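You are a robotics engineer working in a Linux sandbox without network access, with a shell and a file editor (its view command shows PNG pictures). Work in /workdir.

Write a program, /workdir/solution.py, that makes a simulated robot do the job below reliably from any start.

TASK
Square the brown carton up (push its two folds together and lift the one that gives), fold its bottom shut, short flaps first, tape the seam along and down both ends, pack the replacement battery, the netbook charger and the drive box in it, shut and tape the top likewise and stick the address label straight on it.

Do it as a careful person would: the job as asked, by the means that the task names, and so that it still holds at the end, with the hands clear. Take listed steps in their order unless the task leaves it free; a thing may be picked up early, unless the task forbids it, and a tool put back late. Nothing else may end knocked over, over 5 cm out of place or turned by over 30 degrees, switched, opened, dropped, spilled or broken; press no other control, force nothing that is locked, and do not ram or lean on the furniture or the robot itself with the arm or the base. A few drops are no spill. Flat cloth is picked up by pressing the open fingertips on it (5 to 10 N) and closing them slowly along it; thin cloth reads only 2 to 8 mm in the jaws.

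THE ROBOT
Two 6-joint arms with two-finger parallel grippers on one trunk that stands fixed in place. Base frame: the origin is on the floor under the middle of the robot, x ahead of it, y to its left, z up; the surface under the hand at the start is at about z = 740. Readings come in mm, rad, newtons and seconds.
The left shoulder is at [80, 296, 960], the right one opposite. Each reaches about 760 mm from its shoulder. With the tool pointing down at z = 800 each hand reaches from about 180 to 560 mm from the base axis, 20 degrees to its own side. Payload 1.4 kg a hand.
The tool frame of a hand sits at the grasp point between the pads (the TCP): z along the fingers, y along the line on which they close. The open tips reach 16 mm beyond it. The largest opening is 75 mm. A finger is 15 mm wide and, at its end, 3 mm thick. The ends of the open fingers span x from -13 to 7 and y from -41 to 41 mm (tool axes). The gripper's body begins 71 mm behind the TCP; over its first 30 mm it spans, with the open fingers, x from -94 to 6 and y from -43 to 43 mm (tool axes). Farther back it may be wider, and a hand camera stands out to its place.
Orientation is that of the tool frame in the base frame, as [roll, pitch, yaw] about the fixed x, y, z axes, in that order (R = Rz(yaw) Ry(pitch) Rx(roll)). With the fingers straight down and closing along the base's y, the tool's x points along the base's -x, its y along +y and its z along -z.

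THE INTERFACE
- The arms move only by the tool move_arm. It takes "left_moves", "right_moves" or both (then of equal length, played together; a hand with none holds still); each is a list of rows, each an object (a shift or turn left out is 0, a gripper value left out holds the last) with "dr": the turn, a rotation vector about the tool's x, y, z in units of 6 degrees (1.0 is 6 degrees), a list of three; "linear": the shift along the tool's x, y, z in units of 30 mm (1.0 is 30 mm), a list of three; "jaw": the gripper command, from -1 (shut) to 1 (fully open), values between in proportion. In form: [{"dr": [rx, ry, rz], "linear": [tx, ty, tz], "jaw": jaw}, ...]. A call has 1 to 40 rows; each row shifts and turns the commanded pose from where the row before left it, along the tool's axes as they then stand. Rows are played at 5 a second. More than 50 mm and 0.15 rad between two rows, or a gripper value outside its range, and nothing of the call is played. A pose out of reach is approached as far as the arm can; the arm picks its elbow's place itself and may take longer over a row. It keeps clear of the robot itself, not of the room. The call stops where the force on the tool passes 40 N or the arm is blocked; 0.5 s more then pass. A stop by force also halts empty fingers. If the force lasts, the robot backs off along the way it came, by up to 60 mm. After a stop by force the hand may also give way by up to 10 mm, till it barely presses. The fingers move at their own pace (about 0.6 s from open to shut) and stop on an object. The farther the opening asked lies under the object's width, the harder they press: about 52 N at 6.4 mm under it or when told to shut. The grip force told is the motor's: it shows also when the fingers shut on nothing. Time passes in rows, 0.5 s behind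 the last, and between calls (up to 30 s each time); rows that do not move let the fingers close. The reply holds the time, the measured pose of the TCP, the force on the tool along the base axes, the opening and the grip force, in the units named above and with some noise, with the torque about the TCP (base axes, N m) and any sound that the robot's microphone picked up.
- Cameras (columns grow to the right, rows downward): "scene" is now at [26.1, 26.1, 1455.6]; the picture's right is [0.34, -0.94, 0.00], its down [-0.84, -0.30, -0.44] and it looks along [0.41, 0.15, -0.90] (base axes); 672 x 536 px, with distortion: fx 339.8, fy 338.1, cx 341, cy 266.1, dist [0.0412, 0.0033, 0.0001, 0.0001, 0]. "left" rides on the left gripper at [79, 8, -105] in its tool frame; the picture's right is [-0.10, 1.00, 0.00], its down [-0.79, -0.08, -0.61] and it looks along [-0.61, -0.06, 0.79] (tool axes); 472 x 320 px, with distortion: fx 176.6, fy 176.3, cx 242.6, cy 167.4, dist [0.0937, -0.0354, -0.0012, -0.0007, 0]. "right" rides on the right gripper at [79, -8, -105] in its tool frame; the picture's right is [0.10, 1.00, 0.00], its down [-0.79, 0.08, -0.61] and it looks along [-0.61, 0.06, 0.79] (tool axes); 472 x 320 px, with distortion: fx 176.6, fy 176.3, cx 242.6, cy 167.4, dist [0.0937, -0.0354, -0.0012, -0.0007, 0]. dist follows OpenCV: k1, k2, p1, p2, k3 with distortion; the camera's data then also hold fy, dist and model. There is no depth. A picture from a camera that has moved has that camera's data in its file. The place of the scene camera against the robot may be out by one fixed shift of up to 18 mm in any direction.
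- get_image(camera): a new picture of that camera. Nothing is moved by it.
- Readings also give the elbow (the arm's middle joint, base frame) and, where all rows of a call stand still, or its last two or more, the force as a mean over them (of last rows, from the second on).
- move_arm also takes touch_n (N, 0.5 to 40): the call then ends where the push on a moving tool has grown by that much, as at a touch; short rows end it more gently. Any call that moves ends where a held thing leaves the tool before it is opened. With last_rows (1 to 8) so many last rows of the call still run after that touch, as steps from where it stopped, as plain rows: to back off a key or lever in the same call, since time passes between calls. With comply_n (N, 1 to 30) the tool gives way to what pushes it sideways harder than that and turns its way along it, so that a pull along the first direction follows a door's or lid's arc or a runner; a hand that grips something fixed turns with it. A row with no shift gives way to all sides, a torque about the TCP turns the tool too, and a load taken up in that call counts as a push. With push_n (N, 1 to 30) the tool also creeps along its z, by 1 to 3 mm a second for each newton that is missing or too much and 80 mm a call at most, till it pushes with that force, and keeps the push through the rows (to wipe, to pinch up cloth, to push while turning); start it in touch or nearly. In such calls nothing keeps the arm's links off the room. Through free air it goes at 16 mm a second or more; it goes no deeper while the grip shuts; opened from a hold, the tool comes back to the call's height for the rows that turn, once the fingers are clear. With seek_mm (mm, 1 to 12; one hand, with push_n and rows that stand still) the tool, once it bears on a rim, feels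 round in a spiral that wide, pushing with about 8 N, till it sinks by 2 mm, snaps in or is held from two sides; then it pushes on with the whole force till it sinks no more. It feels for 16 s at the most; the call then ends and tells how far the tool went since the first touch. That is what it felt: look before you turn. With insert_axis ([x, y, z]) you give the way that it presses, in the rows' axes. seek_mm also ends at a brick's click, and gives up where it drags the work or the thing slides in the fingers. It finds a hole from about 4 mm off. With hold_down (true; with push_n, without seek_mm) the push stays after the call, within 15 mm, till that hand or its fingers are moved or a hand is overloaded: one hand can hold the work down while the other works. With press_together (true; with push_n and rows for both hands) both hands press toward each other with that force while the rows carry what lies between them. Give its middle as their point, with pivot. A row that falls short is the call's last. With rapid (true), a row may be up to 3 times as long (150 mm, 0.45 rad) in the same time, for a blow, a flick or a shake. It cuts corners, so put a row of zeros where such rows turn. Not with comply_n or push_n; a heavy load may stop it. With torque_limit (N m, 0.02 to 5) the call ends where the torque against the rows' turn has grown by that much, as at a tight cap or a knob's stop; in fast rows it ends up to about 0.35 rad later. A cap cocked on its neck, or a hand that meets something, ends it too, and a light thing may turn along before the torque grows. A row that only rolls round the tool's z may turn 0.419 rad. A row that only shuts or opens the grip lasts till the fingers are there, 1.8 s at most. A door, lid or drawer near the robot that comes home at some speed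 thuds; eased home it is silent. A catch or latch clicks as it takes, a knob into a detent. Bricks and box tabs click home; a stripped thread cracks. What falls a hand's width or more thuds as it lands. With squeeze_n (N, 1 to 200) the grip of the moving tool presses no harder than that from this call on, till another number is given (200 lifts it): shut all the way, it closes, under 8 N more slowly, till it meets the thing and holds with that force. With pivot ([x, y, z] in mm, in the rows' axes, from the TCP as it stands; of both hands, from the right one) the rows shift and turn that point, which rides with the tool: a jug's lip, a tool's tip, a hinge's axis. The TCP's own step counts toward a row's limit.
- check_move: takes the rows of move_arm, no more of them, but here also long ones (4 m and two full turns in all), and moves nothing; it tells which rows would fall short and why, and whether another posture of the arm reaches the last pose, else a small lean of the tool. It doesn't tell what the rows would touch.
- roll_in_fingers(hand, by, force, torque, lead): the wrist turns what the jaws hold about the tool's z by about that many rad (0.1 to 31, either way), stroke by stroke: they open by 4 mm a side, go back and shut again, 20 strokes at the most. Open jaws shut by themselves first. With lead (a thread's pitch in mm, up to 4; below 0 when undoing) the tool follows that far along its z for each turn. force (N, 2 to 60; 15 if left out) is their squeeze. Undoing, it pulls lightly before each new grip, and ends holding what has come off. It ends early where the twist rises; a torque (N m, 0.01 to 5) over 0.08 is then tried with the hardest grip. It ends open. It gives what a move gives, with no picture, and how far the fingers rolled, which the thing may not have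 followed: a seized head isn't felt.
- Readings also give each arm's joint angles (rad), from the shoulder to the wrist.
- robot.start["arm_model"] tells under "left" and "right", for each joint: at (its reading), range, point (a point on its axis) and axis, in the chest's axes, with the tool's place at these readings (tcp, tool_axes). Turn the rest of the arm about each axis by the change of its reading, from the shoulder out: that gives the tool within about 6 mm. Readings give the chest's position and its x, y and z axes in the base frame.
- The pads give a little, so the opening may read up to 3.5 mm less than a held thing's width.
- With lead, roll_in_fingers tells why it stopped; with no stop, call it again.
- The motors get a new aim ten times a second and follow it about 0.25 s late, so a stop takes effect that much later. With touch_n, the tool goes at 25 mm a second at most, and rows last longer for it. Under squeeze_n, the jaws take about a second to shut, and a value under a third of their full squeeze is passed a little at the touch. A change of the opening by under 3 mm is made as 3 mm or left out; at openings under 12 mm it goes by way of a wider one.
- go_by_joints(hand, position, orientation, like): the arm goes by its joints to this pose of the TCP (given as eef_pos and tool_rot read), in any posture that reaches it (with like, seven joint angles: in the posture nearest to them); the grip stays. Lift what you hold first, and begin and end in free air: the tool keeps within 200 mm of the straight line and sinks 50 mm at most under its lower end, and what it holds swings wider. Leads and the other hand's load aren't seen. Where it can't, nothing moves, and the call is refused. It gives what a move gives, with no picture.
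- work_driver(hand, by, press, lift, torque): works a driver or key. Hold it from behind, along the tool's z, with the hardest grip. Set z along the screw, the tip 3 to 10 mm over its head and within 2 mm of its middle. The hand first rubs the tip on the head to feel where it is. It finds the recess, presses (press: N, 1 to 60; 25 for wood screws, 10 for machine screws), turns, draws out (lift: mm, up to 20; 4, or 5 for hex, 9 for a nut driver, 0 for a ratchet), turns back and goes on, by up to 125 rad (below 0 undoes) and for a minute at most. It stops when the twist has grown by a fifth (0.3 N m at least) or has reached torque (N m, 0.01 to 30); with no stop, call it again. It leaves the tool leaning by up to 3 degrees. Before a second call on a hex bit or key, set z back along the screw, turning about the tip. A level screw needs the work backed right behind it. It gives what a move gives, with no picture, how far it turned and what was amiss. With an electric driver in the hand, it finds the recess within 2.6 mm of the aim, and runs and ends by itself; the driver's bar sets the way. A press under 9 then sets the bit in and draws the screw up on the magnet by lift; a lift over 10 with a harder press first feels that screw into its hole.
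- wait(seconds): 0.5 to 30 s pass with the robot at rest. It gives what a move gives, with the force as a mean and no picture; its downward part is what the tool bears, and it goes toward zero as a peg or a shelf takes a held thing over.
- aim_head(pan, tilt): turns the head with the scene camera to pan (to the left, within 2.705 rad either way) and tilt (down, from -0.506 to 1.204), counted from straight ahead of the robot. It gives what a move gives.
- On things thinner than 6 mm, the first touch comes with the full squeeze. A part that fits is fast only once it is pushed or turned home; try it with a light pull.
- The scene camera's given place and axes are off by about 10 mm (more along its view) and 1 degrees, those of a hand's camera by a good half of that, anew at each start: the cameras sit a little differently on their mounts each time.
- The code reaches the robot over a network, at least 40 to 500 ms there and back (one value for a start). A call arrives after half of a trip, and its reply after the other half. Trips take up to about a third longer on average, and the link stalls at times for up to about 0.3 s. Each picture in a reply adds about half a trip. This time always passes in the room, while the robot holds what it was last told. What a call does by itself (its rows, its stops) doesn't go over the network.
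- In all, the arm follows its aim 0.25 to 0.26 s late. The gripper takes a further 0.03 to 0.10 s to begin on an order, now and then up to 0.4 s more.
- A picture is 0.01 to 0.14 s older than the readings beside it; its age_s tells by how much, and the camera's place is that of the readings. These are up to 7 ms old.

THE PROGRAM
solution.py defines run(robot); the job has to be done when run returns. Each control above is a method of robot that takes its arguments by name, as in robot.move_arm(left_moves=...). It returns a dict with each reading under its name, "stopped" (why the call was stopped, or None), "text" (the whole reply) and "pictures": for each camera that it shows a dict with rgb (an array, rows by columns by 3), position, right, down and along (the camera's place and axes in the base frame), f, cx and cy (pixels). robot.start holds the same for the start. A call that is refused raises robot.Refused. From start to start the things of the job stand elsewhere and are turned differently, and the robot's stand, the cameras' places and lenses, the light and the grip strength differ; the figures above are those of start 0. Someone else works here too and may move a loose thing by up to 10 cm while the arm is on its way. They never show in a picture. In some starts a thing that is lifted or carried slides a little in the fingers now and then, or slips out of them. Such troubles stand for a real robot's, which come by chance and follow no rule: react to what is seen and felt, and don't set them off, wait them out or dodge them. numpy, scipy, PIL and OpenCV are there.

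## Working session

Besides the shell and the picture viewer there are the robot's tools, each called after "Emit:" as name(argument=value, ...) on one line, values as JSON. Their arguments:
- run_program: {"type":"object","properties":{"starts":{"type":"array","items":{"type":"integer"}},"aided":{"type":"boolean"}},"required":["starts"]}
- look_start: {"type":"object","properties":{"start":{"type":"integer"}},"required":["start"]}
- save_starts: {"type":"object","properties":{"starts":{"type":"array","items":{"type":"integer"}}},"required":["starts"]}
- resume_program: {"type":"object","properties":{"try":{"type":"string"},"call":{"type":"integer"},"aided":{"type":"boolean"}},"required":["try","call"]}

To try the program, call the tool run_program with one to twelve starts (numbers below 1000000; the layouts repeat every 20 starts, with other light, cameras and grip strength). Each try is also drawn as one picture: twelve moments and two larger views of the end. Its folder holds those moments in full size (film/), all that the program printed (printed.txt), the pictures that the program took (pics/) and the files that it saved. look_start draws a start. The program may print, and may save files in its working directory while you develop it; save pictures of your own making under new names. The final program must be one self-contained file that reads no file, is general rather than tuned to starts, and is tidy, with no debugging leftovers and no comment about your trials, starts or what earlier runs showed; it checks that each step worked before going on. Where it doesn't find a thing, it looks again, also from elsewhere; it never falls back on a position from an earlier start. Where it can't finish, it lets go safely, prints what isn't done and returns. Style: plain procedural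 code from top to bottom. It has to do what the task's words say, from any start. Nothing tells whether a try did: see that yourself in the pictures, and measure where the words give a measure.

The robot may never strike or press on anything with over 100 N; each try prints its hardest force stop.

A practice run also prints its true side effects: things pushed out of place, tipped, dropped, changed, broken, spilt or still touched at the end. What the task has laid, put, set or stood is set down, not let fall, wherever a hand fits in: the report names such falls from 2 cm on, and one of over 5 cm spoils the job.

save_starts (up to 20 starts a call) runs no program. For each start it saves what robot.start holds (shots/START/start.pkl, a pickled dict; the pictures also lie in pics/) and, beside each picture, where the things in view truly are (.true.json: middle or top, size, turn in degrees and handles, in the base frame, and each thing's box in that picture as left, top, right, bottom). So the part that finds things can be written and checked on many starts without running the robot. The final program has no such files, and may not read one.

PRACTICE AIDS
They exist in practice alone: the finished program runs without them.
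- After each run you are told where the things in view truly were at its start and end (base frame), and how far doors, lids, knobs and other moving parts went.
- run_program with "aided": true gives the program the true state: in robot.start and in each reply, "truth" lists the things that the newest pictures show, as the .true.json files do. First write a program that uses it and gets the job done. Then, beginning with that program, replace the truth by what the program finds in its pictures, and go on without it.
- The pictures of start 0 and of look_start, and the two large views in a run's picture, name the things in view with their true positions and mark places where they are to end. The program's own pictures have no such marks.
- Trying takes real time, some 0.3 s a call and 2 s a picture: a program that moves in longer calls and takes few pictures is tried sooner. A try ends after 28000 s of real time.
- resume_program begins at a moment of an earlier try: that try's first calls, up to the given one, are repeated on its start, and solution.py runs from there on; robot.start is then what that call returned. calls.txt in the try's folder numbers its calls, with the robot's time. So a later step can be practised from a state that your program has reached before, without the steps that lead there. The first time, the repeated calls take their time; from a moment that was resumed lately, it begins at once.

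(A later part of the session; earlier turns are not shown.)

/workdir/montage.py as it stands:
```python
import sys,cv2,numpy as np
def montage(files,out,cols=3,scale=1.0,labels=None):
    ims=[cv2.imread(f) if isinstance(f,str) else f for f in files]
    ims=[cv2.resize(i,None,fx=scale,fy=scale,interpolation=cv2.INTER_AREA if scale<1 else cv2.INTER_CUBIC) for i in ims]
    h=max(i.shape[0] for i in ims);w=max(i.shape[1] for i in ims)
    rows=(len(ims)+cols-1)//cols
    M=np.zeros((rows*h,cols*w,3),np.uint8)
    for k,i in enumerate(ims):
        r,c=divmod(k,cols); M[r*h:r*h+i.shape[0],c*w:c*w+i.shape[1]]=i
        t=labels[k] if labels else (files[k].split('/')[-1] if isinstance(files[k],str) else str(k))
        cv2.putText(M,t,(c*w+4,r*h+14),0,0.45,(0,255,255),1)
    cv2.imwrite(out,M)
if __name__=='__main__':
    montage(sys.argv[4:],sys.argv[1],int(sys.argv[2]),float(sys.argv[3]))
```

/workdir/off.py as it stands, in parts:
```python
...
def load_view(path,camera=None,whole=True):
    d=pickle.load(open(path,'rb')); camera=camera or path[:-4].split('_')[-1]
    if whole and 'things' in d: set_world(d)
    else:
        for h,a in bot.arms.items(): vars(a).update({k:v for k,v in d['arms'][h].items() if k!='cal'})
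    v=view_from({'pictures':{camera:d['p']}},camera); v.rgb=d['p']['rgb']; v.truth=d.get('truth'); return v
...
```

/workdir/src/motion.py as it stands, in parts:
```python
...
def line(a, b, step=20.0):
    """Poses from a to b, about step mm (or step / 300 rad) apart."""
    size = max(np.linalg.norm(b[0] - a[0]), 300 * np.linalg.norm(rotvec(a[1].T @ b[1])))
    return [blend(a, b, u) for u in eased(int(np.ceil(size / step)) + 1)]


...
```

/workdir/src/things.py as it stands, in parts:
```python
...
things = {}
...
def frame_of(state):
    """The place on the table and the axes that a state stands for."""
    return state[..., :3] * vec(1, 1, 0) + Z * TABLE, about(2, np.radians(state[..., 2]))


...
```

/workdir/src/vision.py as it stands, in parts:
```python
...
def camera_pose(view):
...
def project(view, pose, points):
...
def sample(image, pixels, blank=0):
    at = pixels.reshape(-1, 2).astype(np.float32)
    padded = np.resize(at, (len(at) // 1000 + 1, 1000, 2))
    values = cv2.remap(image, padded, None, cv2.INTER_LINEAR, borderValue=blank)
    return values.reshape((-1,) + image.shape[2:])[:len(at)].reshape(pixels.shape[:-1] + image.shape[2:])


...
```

```bash
cd /workdir && cat src/tip.py src/pack.py; cat dry.py; ls exp | tail -30; for f in f1 f2 f3 f5 f7 f9; do echo "# $f"; cat exp/$f.py; done
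```

```text
# ---------------------------------------------------------------- tipping the carton on its side
# It tips toward +y of its frame. One hand pushes high up; the other first blocks its foot and then lets it down its fingers.


def tipped(angle, y, z):
    """A point of the carton, measured from the edge on which it turns, when it has tipped by an angle."""
    return Y * HALF[1] + turn(-X, angle) @ vec(0, y, z)


def pushing(angle):
    return tipped(angle, -2 * HALF[1] - 3, 142)


def catching(angle):
    return tipped(angle, np.interp(angle, [0, 18, 24, 36, 50], [6, 6, 11, 22, 4]), np.interp(angle, [18, 34, 50], [24, 120, 134]))


def tipped_carton(angle):
    return [part(tipped(angle, -HALF[1], 82), (113, 73, 82), CARD, axes=turn(-X, angle))]


def tipping_arms(state):
    """The arm that pushes and the one that catches."""
    return list(bot.arms.values())[::-1 if frame_of(state)[1][1, 1] > 0 else 1]


def tipping_tools(state):
    pusher, catcher = tipping_arms(state)
    pushes = [(tipped_carton(angle), pushing(angle)) for angle in (0, 18, 42, 42, 42)]
    catches = [(tipped_carton(angle), point) for angle, point in (
        (0, catching(0)), (18, catching(18)), (40, catching(50)), (0, catching(85)), (0, catching(85) + Y * 55))]
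    return best_pair(ranked_tools(pusher, state, pushes, Y - Z), ranked_tools(catcher, state, catches, -Y - Z * 0.7, tools((45, 52, 60), 15)))


def tipping_space():
    return balls_of([part((0, 82, 30), (113, 155, 30), CARD), part((0, 290, 15), (45, 55, 15), CARD)], 40)


def on_its_side(state):
    return state[..., :3] + frame_of(state)[1][..., 1] * (HALF[1] + FLAP + HALF[2])


def tipping_place(now):
    """A state near the carton's from which it can be tipped, and then taken by its flap."""
    states = now[:3] + np.vstack([grid_of(range(-160, 41, 20), range(-180, 181, 20), np.arange(-30, 31, 10) + half) for half in (0, 180)])
    cost = apart(states, facing(states, now)) / 25 + 4 * (apart(states, facing(states, now)) > 1)
    clear, in_way = room_for(states, tipping_space())
    ease = np.min([clear - 8, room_for((states + facing(states, now)) / 2, balls_of([part(Z * 30, (113, 73, 30), CARD)], 60))[0],
                   on_table(placed_balls(states, balls_of([part(Y * 82, (113, 155, 1), CARD)], 400))).min(1) - 8], axis=0)
    states, cost, ease, in_way = (a[ease > 0] for a in (states, cost, ease, in_way))
    fork = [least_ease(arm, on_its_side(states), fork_poses(side, 94)[::3], 58) for arm in bot.arms.values() for side in (1, -1)]
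    score = np.minimum(np.minimum(ease, np.max(fork, axis=0) - 5), 15) - cost - 1.5 * in_way
    best = np.argsort(-score)[:14]
    k=best[np.argmax([score[k] + min(tipping_tools(states[k])[0], 14) for k in best])]; print('tipping',states[k],'score %.0f way %d tools %.0f'%(score[k],in_way[k],tipping_tools(states[k])[0]))
    return states[best[np.argmax([score[k] + min(tipping_tools(states[k])[0], 14) for k in best])]]


def tip_over():
    """Slide the upturned carton to where there is room, and lay it on its side."""
    carton = things["carton"]
    for trial in range(5):
        state = tipping_place(carton.state)
        goal = facing(carton.state, state)
        if apart(goal, carton.state) > 1 and trial < 3:
            clear(np.vstack([swept(carton.state, goal, (113, 73, 30)), placed_balls(state, tipping_space())]))
            trailing = 25 * unit(carton.state[:2] - goal[:2] + 1e-6) @ frame_of(goal)[1][:2, :2]
            slide("carton", goal, [vec(*trailing, 164)], 75, 4)
            continue
        state = facing(state, carton.state)
        clear(placed_balls(state, tipping_space()))
        hands = list(zip(tipping_arms(state), tipping_tools(state)[1], (pushing, catching)))
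        for (arm, R, point), off in zip(hands, (-22, 22)):
            arm.jaw = 0
            reach(arm, placed(state, tip_pose(point(0) + Y * off, R)))
        if still_there("carton"):
            break
    else:
        raise Trouble("the carton does not stay in its place")
    (pusher, pusher_R, _), (catcher, catcher_R, _) = hands
    checkpoint('t'); print([(R[:,2].round(1),R[:,0].round(1)) for _,R,_ in hands])
    go(catcher, *tip_path(state, catcher_R, [catching(0)])[0], step=6)
    go(pusher, *tip_path(state, pusher_R, [pushing(0) - Y * 5])[0], step=6)
    settle(pusher, catcher)
    for a, b in ((0, 18), (18, 34), (34, 43)):
        angles = np.arange(a, b, 1.5) + 1.5
        follow((pusher, tip_path(state, pusher_R, map(pushing, angles))),
               (catcher, tip_path(state, catcher_R, map(catching, np.interp(angles, [0, 30, 40], [0, 30, 50])))), learn=False)
        cshow('tip%d'%b,DBG.aid); brief(pusher); brief(catcher)
    follow((catcher, tip_path(state, catcher_R, map(catching, np.arange(52, 86, 2.5)))), learn=False)
    cshow('low',DBG.aid); brief(catcher)
    follow((catcher, tip_path(state, catcher_R, [catching(85) * vec(1, 1, 0) + vec(0, y, 6) for y in range(4, 61, 4)])), learn=False)
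    cshow('out',DBG.aid); brief(catcher)
    new_thing("carton", *on_its_side(state), 94, 0, 0, 0, 0, 0, model=lying)
    follow(*[(arm, line(arm.goal, raised(backed(arm.goal, 30), 30))) for arm in (pusher, catcher)])
    locate("carton")

# ---------------------------------------------------------------- packing
# All three items lie on the carton's floor, where the short flaps can be folded down over them.

SLOTS = {"battery": vec(0, 32), "charger": vec(58, -13), "drive box": vec(-50, -18)}
FLOOR = 7.5


def within(frame, pose):
    return frame[0] + apply(frame[1], pose[0]), frame[1] @ pose[1]


def picked(poses, k):
    return poses[0][k], poses[1][k]


def laying(name, slot):
    """Ways to lay an item in a slot of the carton, leaning away from the wall: the grips, the item's poses, the hand's clearance and their costs."""
    half = MODELS[name][0][2]
    grips = item_grips(name, range(-30, 31, 6), range(-21, 22, 7) if name == "battery" else range(-27, 28, 9))
    k, about_turn, lean = grid_of(range(len(grips[0])), (0, 180), (15,) if name == "battery" else range(0, 26, 5)).astype(int).T
    grips = picked(grips, k)
    laid = np.r_[slot, FLOOR] + Z * half[1] * np.sin(np.radians(lean))[:, None], turn(X, lean * np.sign(slot[1])) @ turn(Z, about_turn)
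    balls = balls_at(within(laid, grips), hand_balls(2 * half[1] + 8)[SHANK])
    gap = ((vec(110, 70) - np.abs(balls[..., :2])).min(-1) - balls[..., 3] + 7 * (SHANK < 12)).min(1)
    cost = np.abs(grips[0][:, 0] + 8 * grips[1][:, 0, 2]) / 20 + lean / 20
    keep = gap > 4
    return picked(grips, keep), picked(laid, keep), gap[keep], cost[keep]


def entering(arm, state, name, laid, grip):
    """The hand high over the carton, where it leans to its shoulder to reach, then inside it over the slot, then at the slot."""
    outward = unit((state[..., :3] - vec(80, 296 if arm.side == "left" else -296, 0)) * vec(1, 1, 0))
    origin, axes = placed(state, (laid[0] * vec(0.5, 0.5, 0), laid[1]))
    axes = turn(np.cross(outward, Z), 18.0) @ axes
    over = origin + Z * (182 + np.abs(axes[..., 2, :]) @ (MODELS[name][0][2] * vec(1, 1, 0)))[..., None], axes
    inside = laid[0] * vec(1, 0.7, 1) + Z * 60, laid[1]
    return [within(pose, grip) for pose in (over, placed(state, inside), placed(state, laid))]


def packing_score(arm, states, name, way):
    """How well each way does for each state of the carton. The wrist too must pass between the flaps."""
    grips, laid, gap, cost = way
    poses = entering(arm, states[:, None], name, laid, grips)
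    ease = np.min([ease_of(arm, pose, (), NOBODY, 60, ITEMS + ("carton",)) for pose in poses], axis=0)
    wrist = body(arm, joints_for(arm, *poses[-1])[0], holds=())[..., 20:24, :]
    origin, axes = frame_of(states[:, None])
    wrist[..., :3] = (wrist[..., :3] - origin[..., None, :]) @ axes
    inside = (vec(110, 70) - np.abs(wrist[..., :2])).min(-1)
    wrist_gap = (corner_gap(inside, wrist[..., 2] - 164) - wrist[..., 3]).min(-1) + 6
    return np.minimum(np.minimum(ease + 4, 14), np.minimum(gap, wrist_gap)) - cost


def packing_plan(states):
    """For each state of the carton, how well the left hand can pack it, and how the slots are then mirrored."""
    mirrors = grid_of((1, -1), (1, -1))
    scores = np.array([np.min([packing_score(bot.arms["left"], states, name, laying(name, slot * mirror)).max(1) for name, slot in SLOTS.items()], axis=0)
                       for mirror in mirrors])
    return scores.max(0), mirrors[scores.argmax(0)]


def packing_place():
    """Where the upright carton can be packed and its short flaps folded."""
    states = grid_of(range(320, 401, 20), range(0, 121, 20), np.arange(30, 83, 7.5))
    footprint = balls_of([part(Z * 40, (113, 73, 40), CARD)])
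    clear, in_way = room_for(states, footprint)
    ease = np.min([3 * packing_plan(states + shift)[0] for shift in (vec(0, 5, -3), vec(5, -5, 3))] + [
        folding_ease(states, 94), clear - 15, on_table(placed_balls(states, footprint)).min(1)], axis=0)
    return states[np.argmax(np.minimum(ease, 15) - 2 * in_way - apart(states, facing(states, bot.work)) / 40)]


def snug(arm, pose, way):
    """Push the battery that the hand has just laid against the wall, with shut fingers that swing about the wrist."""
    wrist = pose[0] + pose[1] @ vec(-44, 0, -167)
    start, end = [(wrist + swing @ (pose[0] - wrist) + Z * 3, swing @ pose[1]) for swing in turn(np.cross(Z, way), vec(15, 2.5))]
    set_jaw(arm, 0)
    go(arm, *raised(start, 30), step=6)
    settle(arm); brief(arm,'s0')
    go(arm, *start, step=6, learn=False); brief(arm,'s1')
    press(arm, line(start, end, 4) + [end] * 2, way * 2); brief(arm,'s2')
    press(arm, line(end, raised(start, 25), 6), np.zeros(3))


def pack_item(name, slot):
    """Put an item in its slot. Tells whether it is there."""
    carton, way = things["carton"], laying(name, slot)
    scores = {side: packing_score(arm, carton.state[None, :3], name, way)[0] for side, arm in bot.arms.items()}
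    reachable = {side: scores[side] + np.minimum(grip_ease(arm, name, things[name].state[None], way[0])[0] - 6, 0) * 2 for side, arm in bot.arms.items()}
    arm = bot.arms[max(SIDES, key=lambda side: reachable[side].max())]
    print('pack',name,slot,arm.side,[v.max().round() for v in (*scores.values(),*reachable.values())])
    enough = min(max(score.max() for score in scores.values()) - 1.5, 6)
    if reachable[arm.side].max() < enough:
        arm = bot.arms["left" if scores["left"].max() > enough else "right"]
        move_item(name, [swept(carton.state, carton.state, (130, 110, 30))], (arm, picked(way[0], scores[arm.side] > enough)))
        return False
    grip, laid = (picked(poses, reachable[arm.side].argmax()) for poses in way[:2])
    park(other(arm))
    if not take_item(arm, name, grip):
        return False
    go(arm, *raised(arm.goal, 45), step=10)
    locate("carton")
    reach(arm, entering(arm, carton.state[:3], name, laid, grip)[0])
    grip = grip_seen(arm, name, grip, (arm.side,))
    above, inside, end = entering(arm, carton.state[:3], name, laid, grip)
    go(arm, *above, step=8)
    go(arm, *inside, step=9)
    settle(arm)
    axes = frame_of(carton.state)[1]
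    for _ in range(3):
        go(arm, *raised(end, 26), step=6)
        settle(arm)
        go(arm, *raised(end, 2), step=6, learn=False)
        brief(arm); nearest(arm)
        if lag(arm) < 9:
            break
        end = end[0] + 4 * axes[:, :2] @ np.sign(slot), end[1]
    set_down(arm, end, 2 * MODELS[name][0][2][1] + 11)
    go(arm, *backed(end, 34), step=5, learn=False)
    settle(arm, within=4)
    if name == "battery":
        snug(arm, end, axes[:, 1] * np.sign(slot[1]))
    go(arm, *inside, step=8)
    go(arm, *above, step=12)
    snap(arm.side,'laid_'+name[:3]); cshow('out'); t=DBG.T[NAMES[name]]; o,F=frame_of(carton.state); print('   true in carton',(t['centre']-o)@F,t['yaw'],t.get('tilt'))
    return True


def pack():
    carton = things["carton"]
    if packing_plan(carton.state[None, :3])[0][0] < 4:
        drag(packing_place())
    mirror = packing_plan(carton.state[None, :3])[1][0]
    for name, slot in SLOTS.items():
        if name in things and not any(pack_item(name, slot * mirror) for _ in range(5)):
            raise Trouble("the %s could not be packed" % name)
"""dry-run solution.py without the simulator: arms go exactly to their goals, every look confirms the belief. usage: dry.py [layout]"""
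import sys,pickle,glob,numpy as np,time
G={'__name__':'x'}; exec(open('solution.py').read(),G)
bot,DBG,things=G['bot'],G['DBG'],G['things']; NS=G['SimpleNamespace']
def mk(side): return NS(side=side,bias=np.zeros(6),drive=np.zeros(6),cal=np.zeros(15),load=None,holds=(),push=np.zeros(3),point=G['TIP'],jaw=75.,width=75.,q=G['PARKED'].copy(),force=np.zeros(3))
def call(name,**a): DBG.n+=1; bot.reply={'stopped':None,'heard':'rip'}; return bot.reply
def follow(*moves,**k):
    DBG.n+=1; n=max(len(m[1]) for m in moves); wm,wg,wa,wt=99,99,99,99; bot.heard=getattr(bot,'heard',[])+['rip','snap']
    for i in range(n):
        for arm,path,*push in moves:
            if push: arm.push=np.array(push[0],float)
            arm.goal=path[min(i,len(path)-1)]; arm.q,m=G['joints_for'](arm,*arm.goal); wm=min(wm,np.degrees(m)); arm.aim=arm.goal; arm.width=max(arm.jaw,3)
        B=[G['body'](a,a.q) for a in bot.arms.values()]
        wa=min(wa,G['ball_gap'](*B).min()); wg=min(wg,*[min(G['box_gap'](b,G['CHEST']).min(),G['box_gap'](b,G['NECK']).min()) for b in B])
        wt=min([wt]+[G['thing_gap'](np.vstack(B),things[t]).min() for t in ('leaflet','feeder') if t in things])
    if wm<2 or wg<3 or wa<22 or wt<3:
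        f=sys._getframe(1); names=[]
        while f and len(names)<3: names.append(f.f_code.co_name); f=f.f_back
        print(f'   !! {DBG.n} {names} {[m[0].side[0] for m in moves]} margin {wm:.0f} trunk {wg:.0f} arms {wa:.0f} fixed {wt:.0f}',np.degrees(moves[0][0].q).round() if wm<2 else '')
def set_jaw(arm,w,**k): arm.jaw=w; arm.width=max(w,sys._getframe(1).f_locals.get('width',3))
def restore(robot,path):
    d=pickle.load(open('/workdir/runs/'+path+'.pkl','rb')); bot.arms={s:mk(s) for s in G['SIDES']}; G['set_world'](d)
    return bot.arms['left'],bot.arms['right'],d['extra']
def connect(robot):
    bot.arms={s:mk(s) for s in G['SIDES']}
    for a in bot.arms.values(): a.goal=a.aim=G['pose_of'](a)
    return bot.arms['left'],bot.arms['right']
def survey():
    exec(open('layouts.py').read(),G); G['glob']=glob; assert G['layout'](int(sys.argv[1]))
nop=lambda *a,**k:None
G.update(felt=lambda a:a.push+1e-3,call=call,follow=follow,restore=restore,set_jaw=set_jaw,connect=connect,survey=survey,look=nop,refit=lambda *a:0.7,grip_seen=lambda a,n,g,c:g,
  **{n:nop for n in 'snap checkpoint brief cshow settle tshow flapshow heldshow errs views lshow nearest'.split()})
if 'DRY' in G: G['DRY'](G)
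DBG.dry=1; t=time.time(); G['run'](None); print('dry end, calls',DBG.n,'cpu %.0f'%(time.time()-t))
e31.py
e32.py
e33.py
e34.py
e35.py
e36.py
e4.py
e5.py
e6.py
e7.py
e8.py
e9.py
f1.py
f10.py
f2.py
f3.py
f4.py
f5.py
f6.py
f7.py
f8.py
f9.py
flap.py
fold.py
fork.py
gun.py
sq.py
sq2.py
tape.py
turn.py
# f1
def run(robot):
    L,R=connect(robot)
    for t in robot.start.get('truth') or []: DBG.T[t['name']]=t
    survey(); errs(); print(bot.table); checkpoint('a')
# f2
def see(name):
    v=look('scene'); t=things[name]; sc=search(v,t,t.state[0]+vec(-80,80),t.state[1]+vec(-80,80),t.state[2]+np.arange(-24,25,4)); f=adjust([v],[t],[(t.state,t.state.copy(),15.)]); tshow(name,'%.2f %.2f'%(sc,f[0]))
def press_drag(a,p,T,d,deg,f,jaw):
    a.jaw=jaw; travel(a,(p+Z*30-T@TIP,T)); settle(a); go(a,p-T@TIP,step=5,learn=False); follow((a,[a.goal]*3,-Z*f),learn=False); brief(a,'pressed')
    T1=turn(Z,deg)@T
    for u in (.5,1):
        Tu=turn(Z,deg*u)@T; go(a,p+d*u-Tu@TIP,Tu,step=4,learn=False,push=-Z*f+unit(d)*f*.4); brief(a,'dragged')
    go(a,a.goal[0]+Z*40,push=0*Z,step=8,learn=False); park(a)
def run(robot):
    L,R,_=restore(robot,'045_start33/ck_a')
    o,C=frame_of(things['carton'].state); u,w=C[:,0],C[:,1]
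    press_drag(R,o+u*70+w*25+Z*9,tool_axes(-Z,-w),X*30+Y*20,0,6,75); see('carton')
    o,C=frame_of(things['drive box'].state)
    press_drag(L,o+Z*22,tool_axes(-Z+X*.3,-X),-X*40,0,5,0); see('drive box')
    o,C=frame_of(things['charger'].state)
    press_drag(L,o+Z*28,tool_axes(-Z+X*.3,-X),Y*40,0,5,0); see('charger')
# f3
def run(robot):
    L,R,_=restore(robot,'045_start33/ck_a'); DBG.aid=True
    if bot.table is None: bot.table=(things['leaflet'].state[0]-600,things['leaflet'].state[1]+260)
    S=squaring_place(); print(things['carton'].state,S,bot.table,{n:things[n].state for n in ITEMS})
    F=vec(390,-40,90)
    clear(placed_balls(S,squaring_space()),placed_balls(F,balls_of([part((0,0,20),(140,140,20),CARD,140)],20)))
    if apart(S,things['carton'].state)>0: slide('carton',S,[vec(x,y,9) for x in (0,70,140) for y in (-25,25)],75)
    checkpoint('b')
    for force in (21,25,28):
        if open_carton(force): break
    cshow('opened',True); checkpoint('c')
    park(L,R); print(locate('carton','scene',[3]),things['carton'].state)
    clear(placed_balls(F,balls_of([part((0,0,20),(140,140,20),CARD,140)],20)))
    print(stand_up(F,115.5)); park(L,R); print(locate('carton','scene'),things['carton'].state); cshow('up',True); checkpoint('d')
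# f5
def run(robot):
    L,R,_=restore(robot,'055_start33/ck_e'); DBG.aid=True
    assert fold_long_flaps(); locate('carton'); cshow('creased',True); checkpoint('f')
    bot.home=things['gun'].state.copy(); turn_gun(ready_place()); checkpoint('g')
    tape(); locate('carton'); cshow('taped',True); checkpoint('j'); views('taped')
# f7
def run(robot):
    L,R,_=restore(robot,'058_start33/ck_j'); DBG.aid=True
    new_thing('carton',428.8,11.4,181.7,model=taped(161)); locate('carton')
    tip_over(); cshow('lying',True); checkpoint('k')
    assert stand_up(); locate('carton'); cshow('up',True); checkpoint('l')
# f9
def run(robot):
    L,R,_=restore(robot,'069_start33/ck_o'); DBG.aid=True
    tape(); cshow('taped',True); checkpoint('p')
    watch(L,vec(*things['carton'].state[:2],837),'top',260,-Z); park(L)
    turn_gun(bot.home); checkpoint('q')
    take_label(R,1,40); checkpoint('r')
    p,Q=pose_of(R); watch(L,p+Q@vec(0,0,60),'side',220,-Y); snap('scene','sc'); lshow()
    go(R,R.goal[0],turn(np.cross(Q[:,2],Z),30)@Q,step=8); snap('left','side2'); snap('right','own2'); lshow()
```

```bash
cd /workdir && export OMP_NUM_THREADS=1 OPENBLAS_NUM_THREADS=1; cat > t27.py <<'E'
exec(open('off.py').read())
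def wall(v,k,top):
    o,F=frame_of(things['carton'].state); ys,zs=np.meshgrid(np.arange(-80,80,.5),np.arange(top+15,-10,-.5))
    P=o+np.dstack([ys*0+113*k,ys*k,zs])@F.T; im=sample(v.rgb[:,:,::-1].copy(),project(v,camera_pose(v),P))
    im=cv2.convertScaleAbs(im,alpha=1.6)
    for z in range(0,top+1,10): cv2.line(im,(0,int((top+15-(top-z))*2)),(12,int((top+15-(top-z))*2)),(255,255,255))
    return im
if __name__=='__main__':
  for i,(f,k) in enumerate((('end1',1),('end-1',-1),('s6_50',1),('s4',1),('s3',-1))):
    v=load_view('runs/075_start33/%s.pkl'%f,'right' if f=='s3' else 'left'); cv2.imwrite('tmp/f%d.png'%i,wall(v,k,97))
E
python t27.py; python montage.py tmp/m.png 5 1 tmp/f[0-4].png; grep -n "rip\|snap" runs/074_start33/printed.txt | cut -c1-150
```

```text
10:  [885] heard: rip
12:  [886] heard: snap, rip
14:  [887] heard: rip
16:  [888] heard: rip
22:  [893] heard: rip
24:  [894] heard: rip
28:  [900] heard: rip
30:  [901] heard: rip
32:  [902] heard: rip
34:  [909] heard: rip
36:  [910] heard: rip
38:  [911] heard: rip
40:  [912] heard: rip
47:  [918] heard: rip
49:  [919] heard: rip
51:  [920] heard: rip
53:  [921] heard: snap, rip, snap
```

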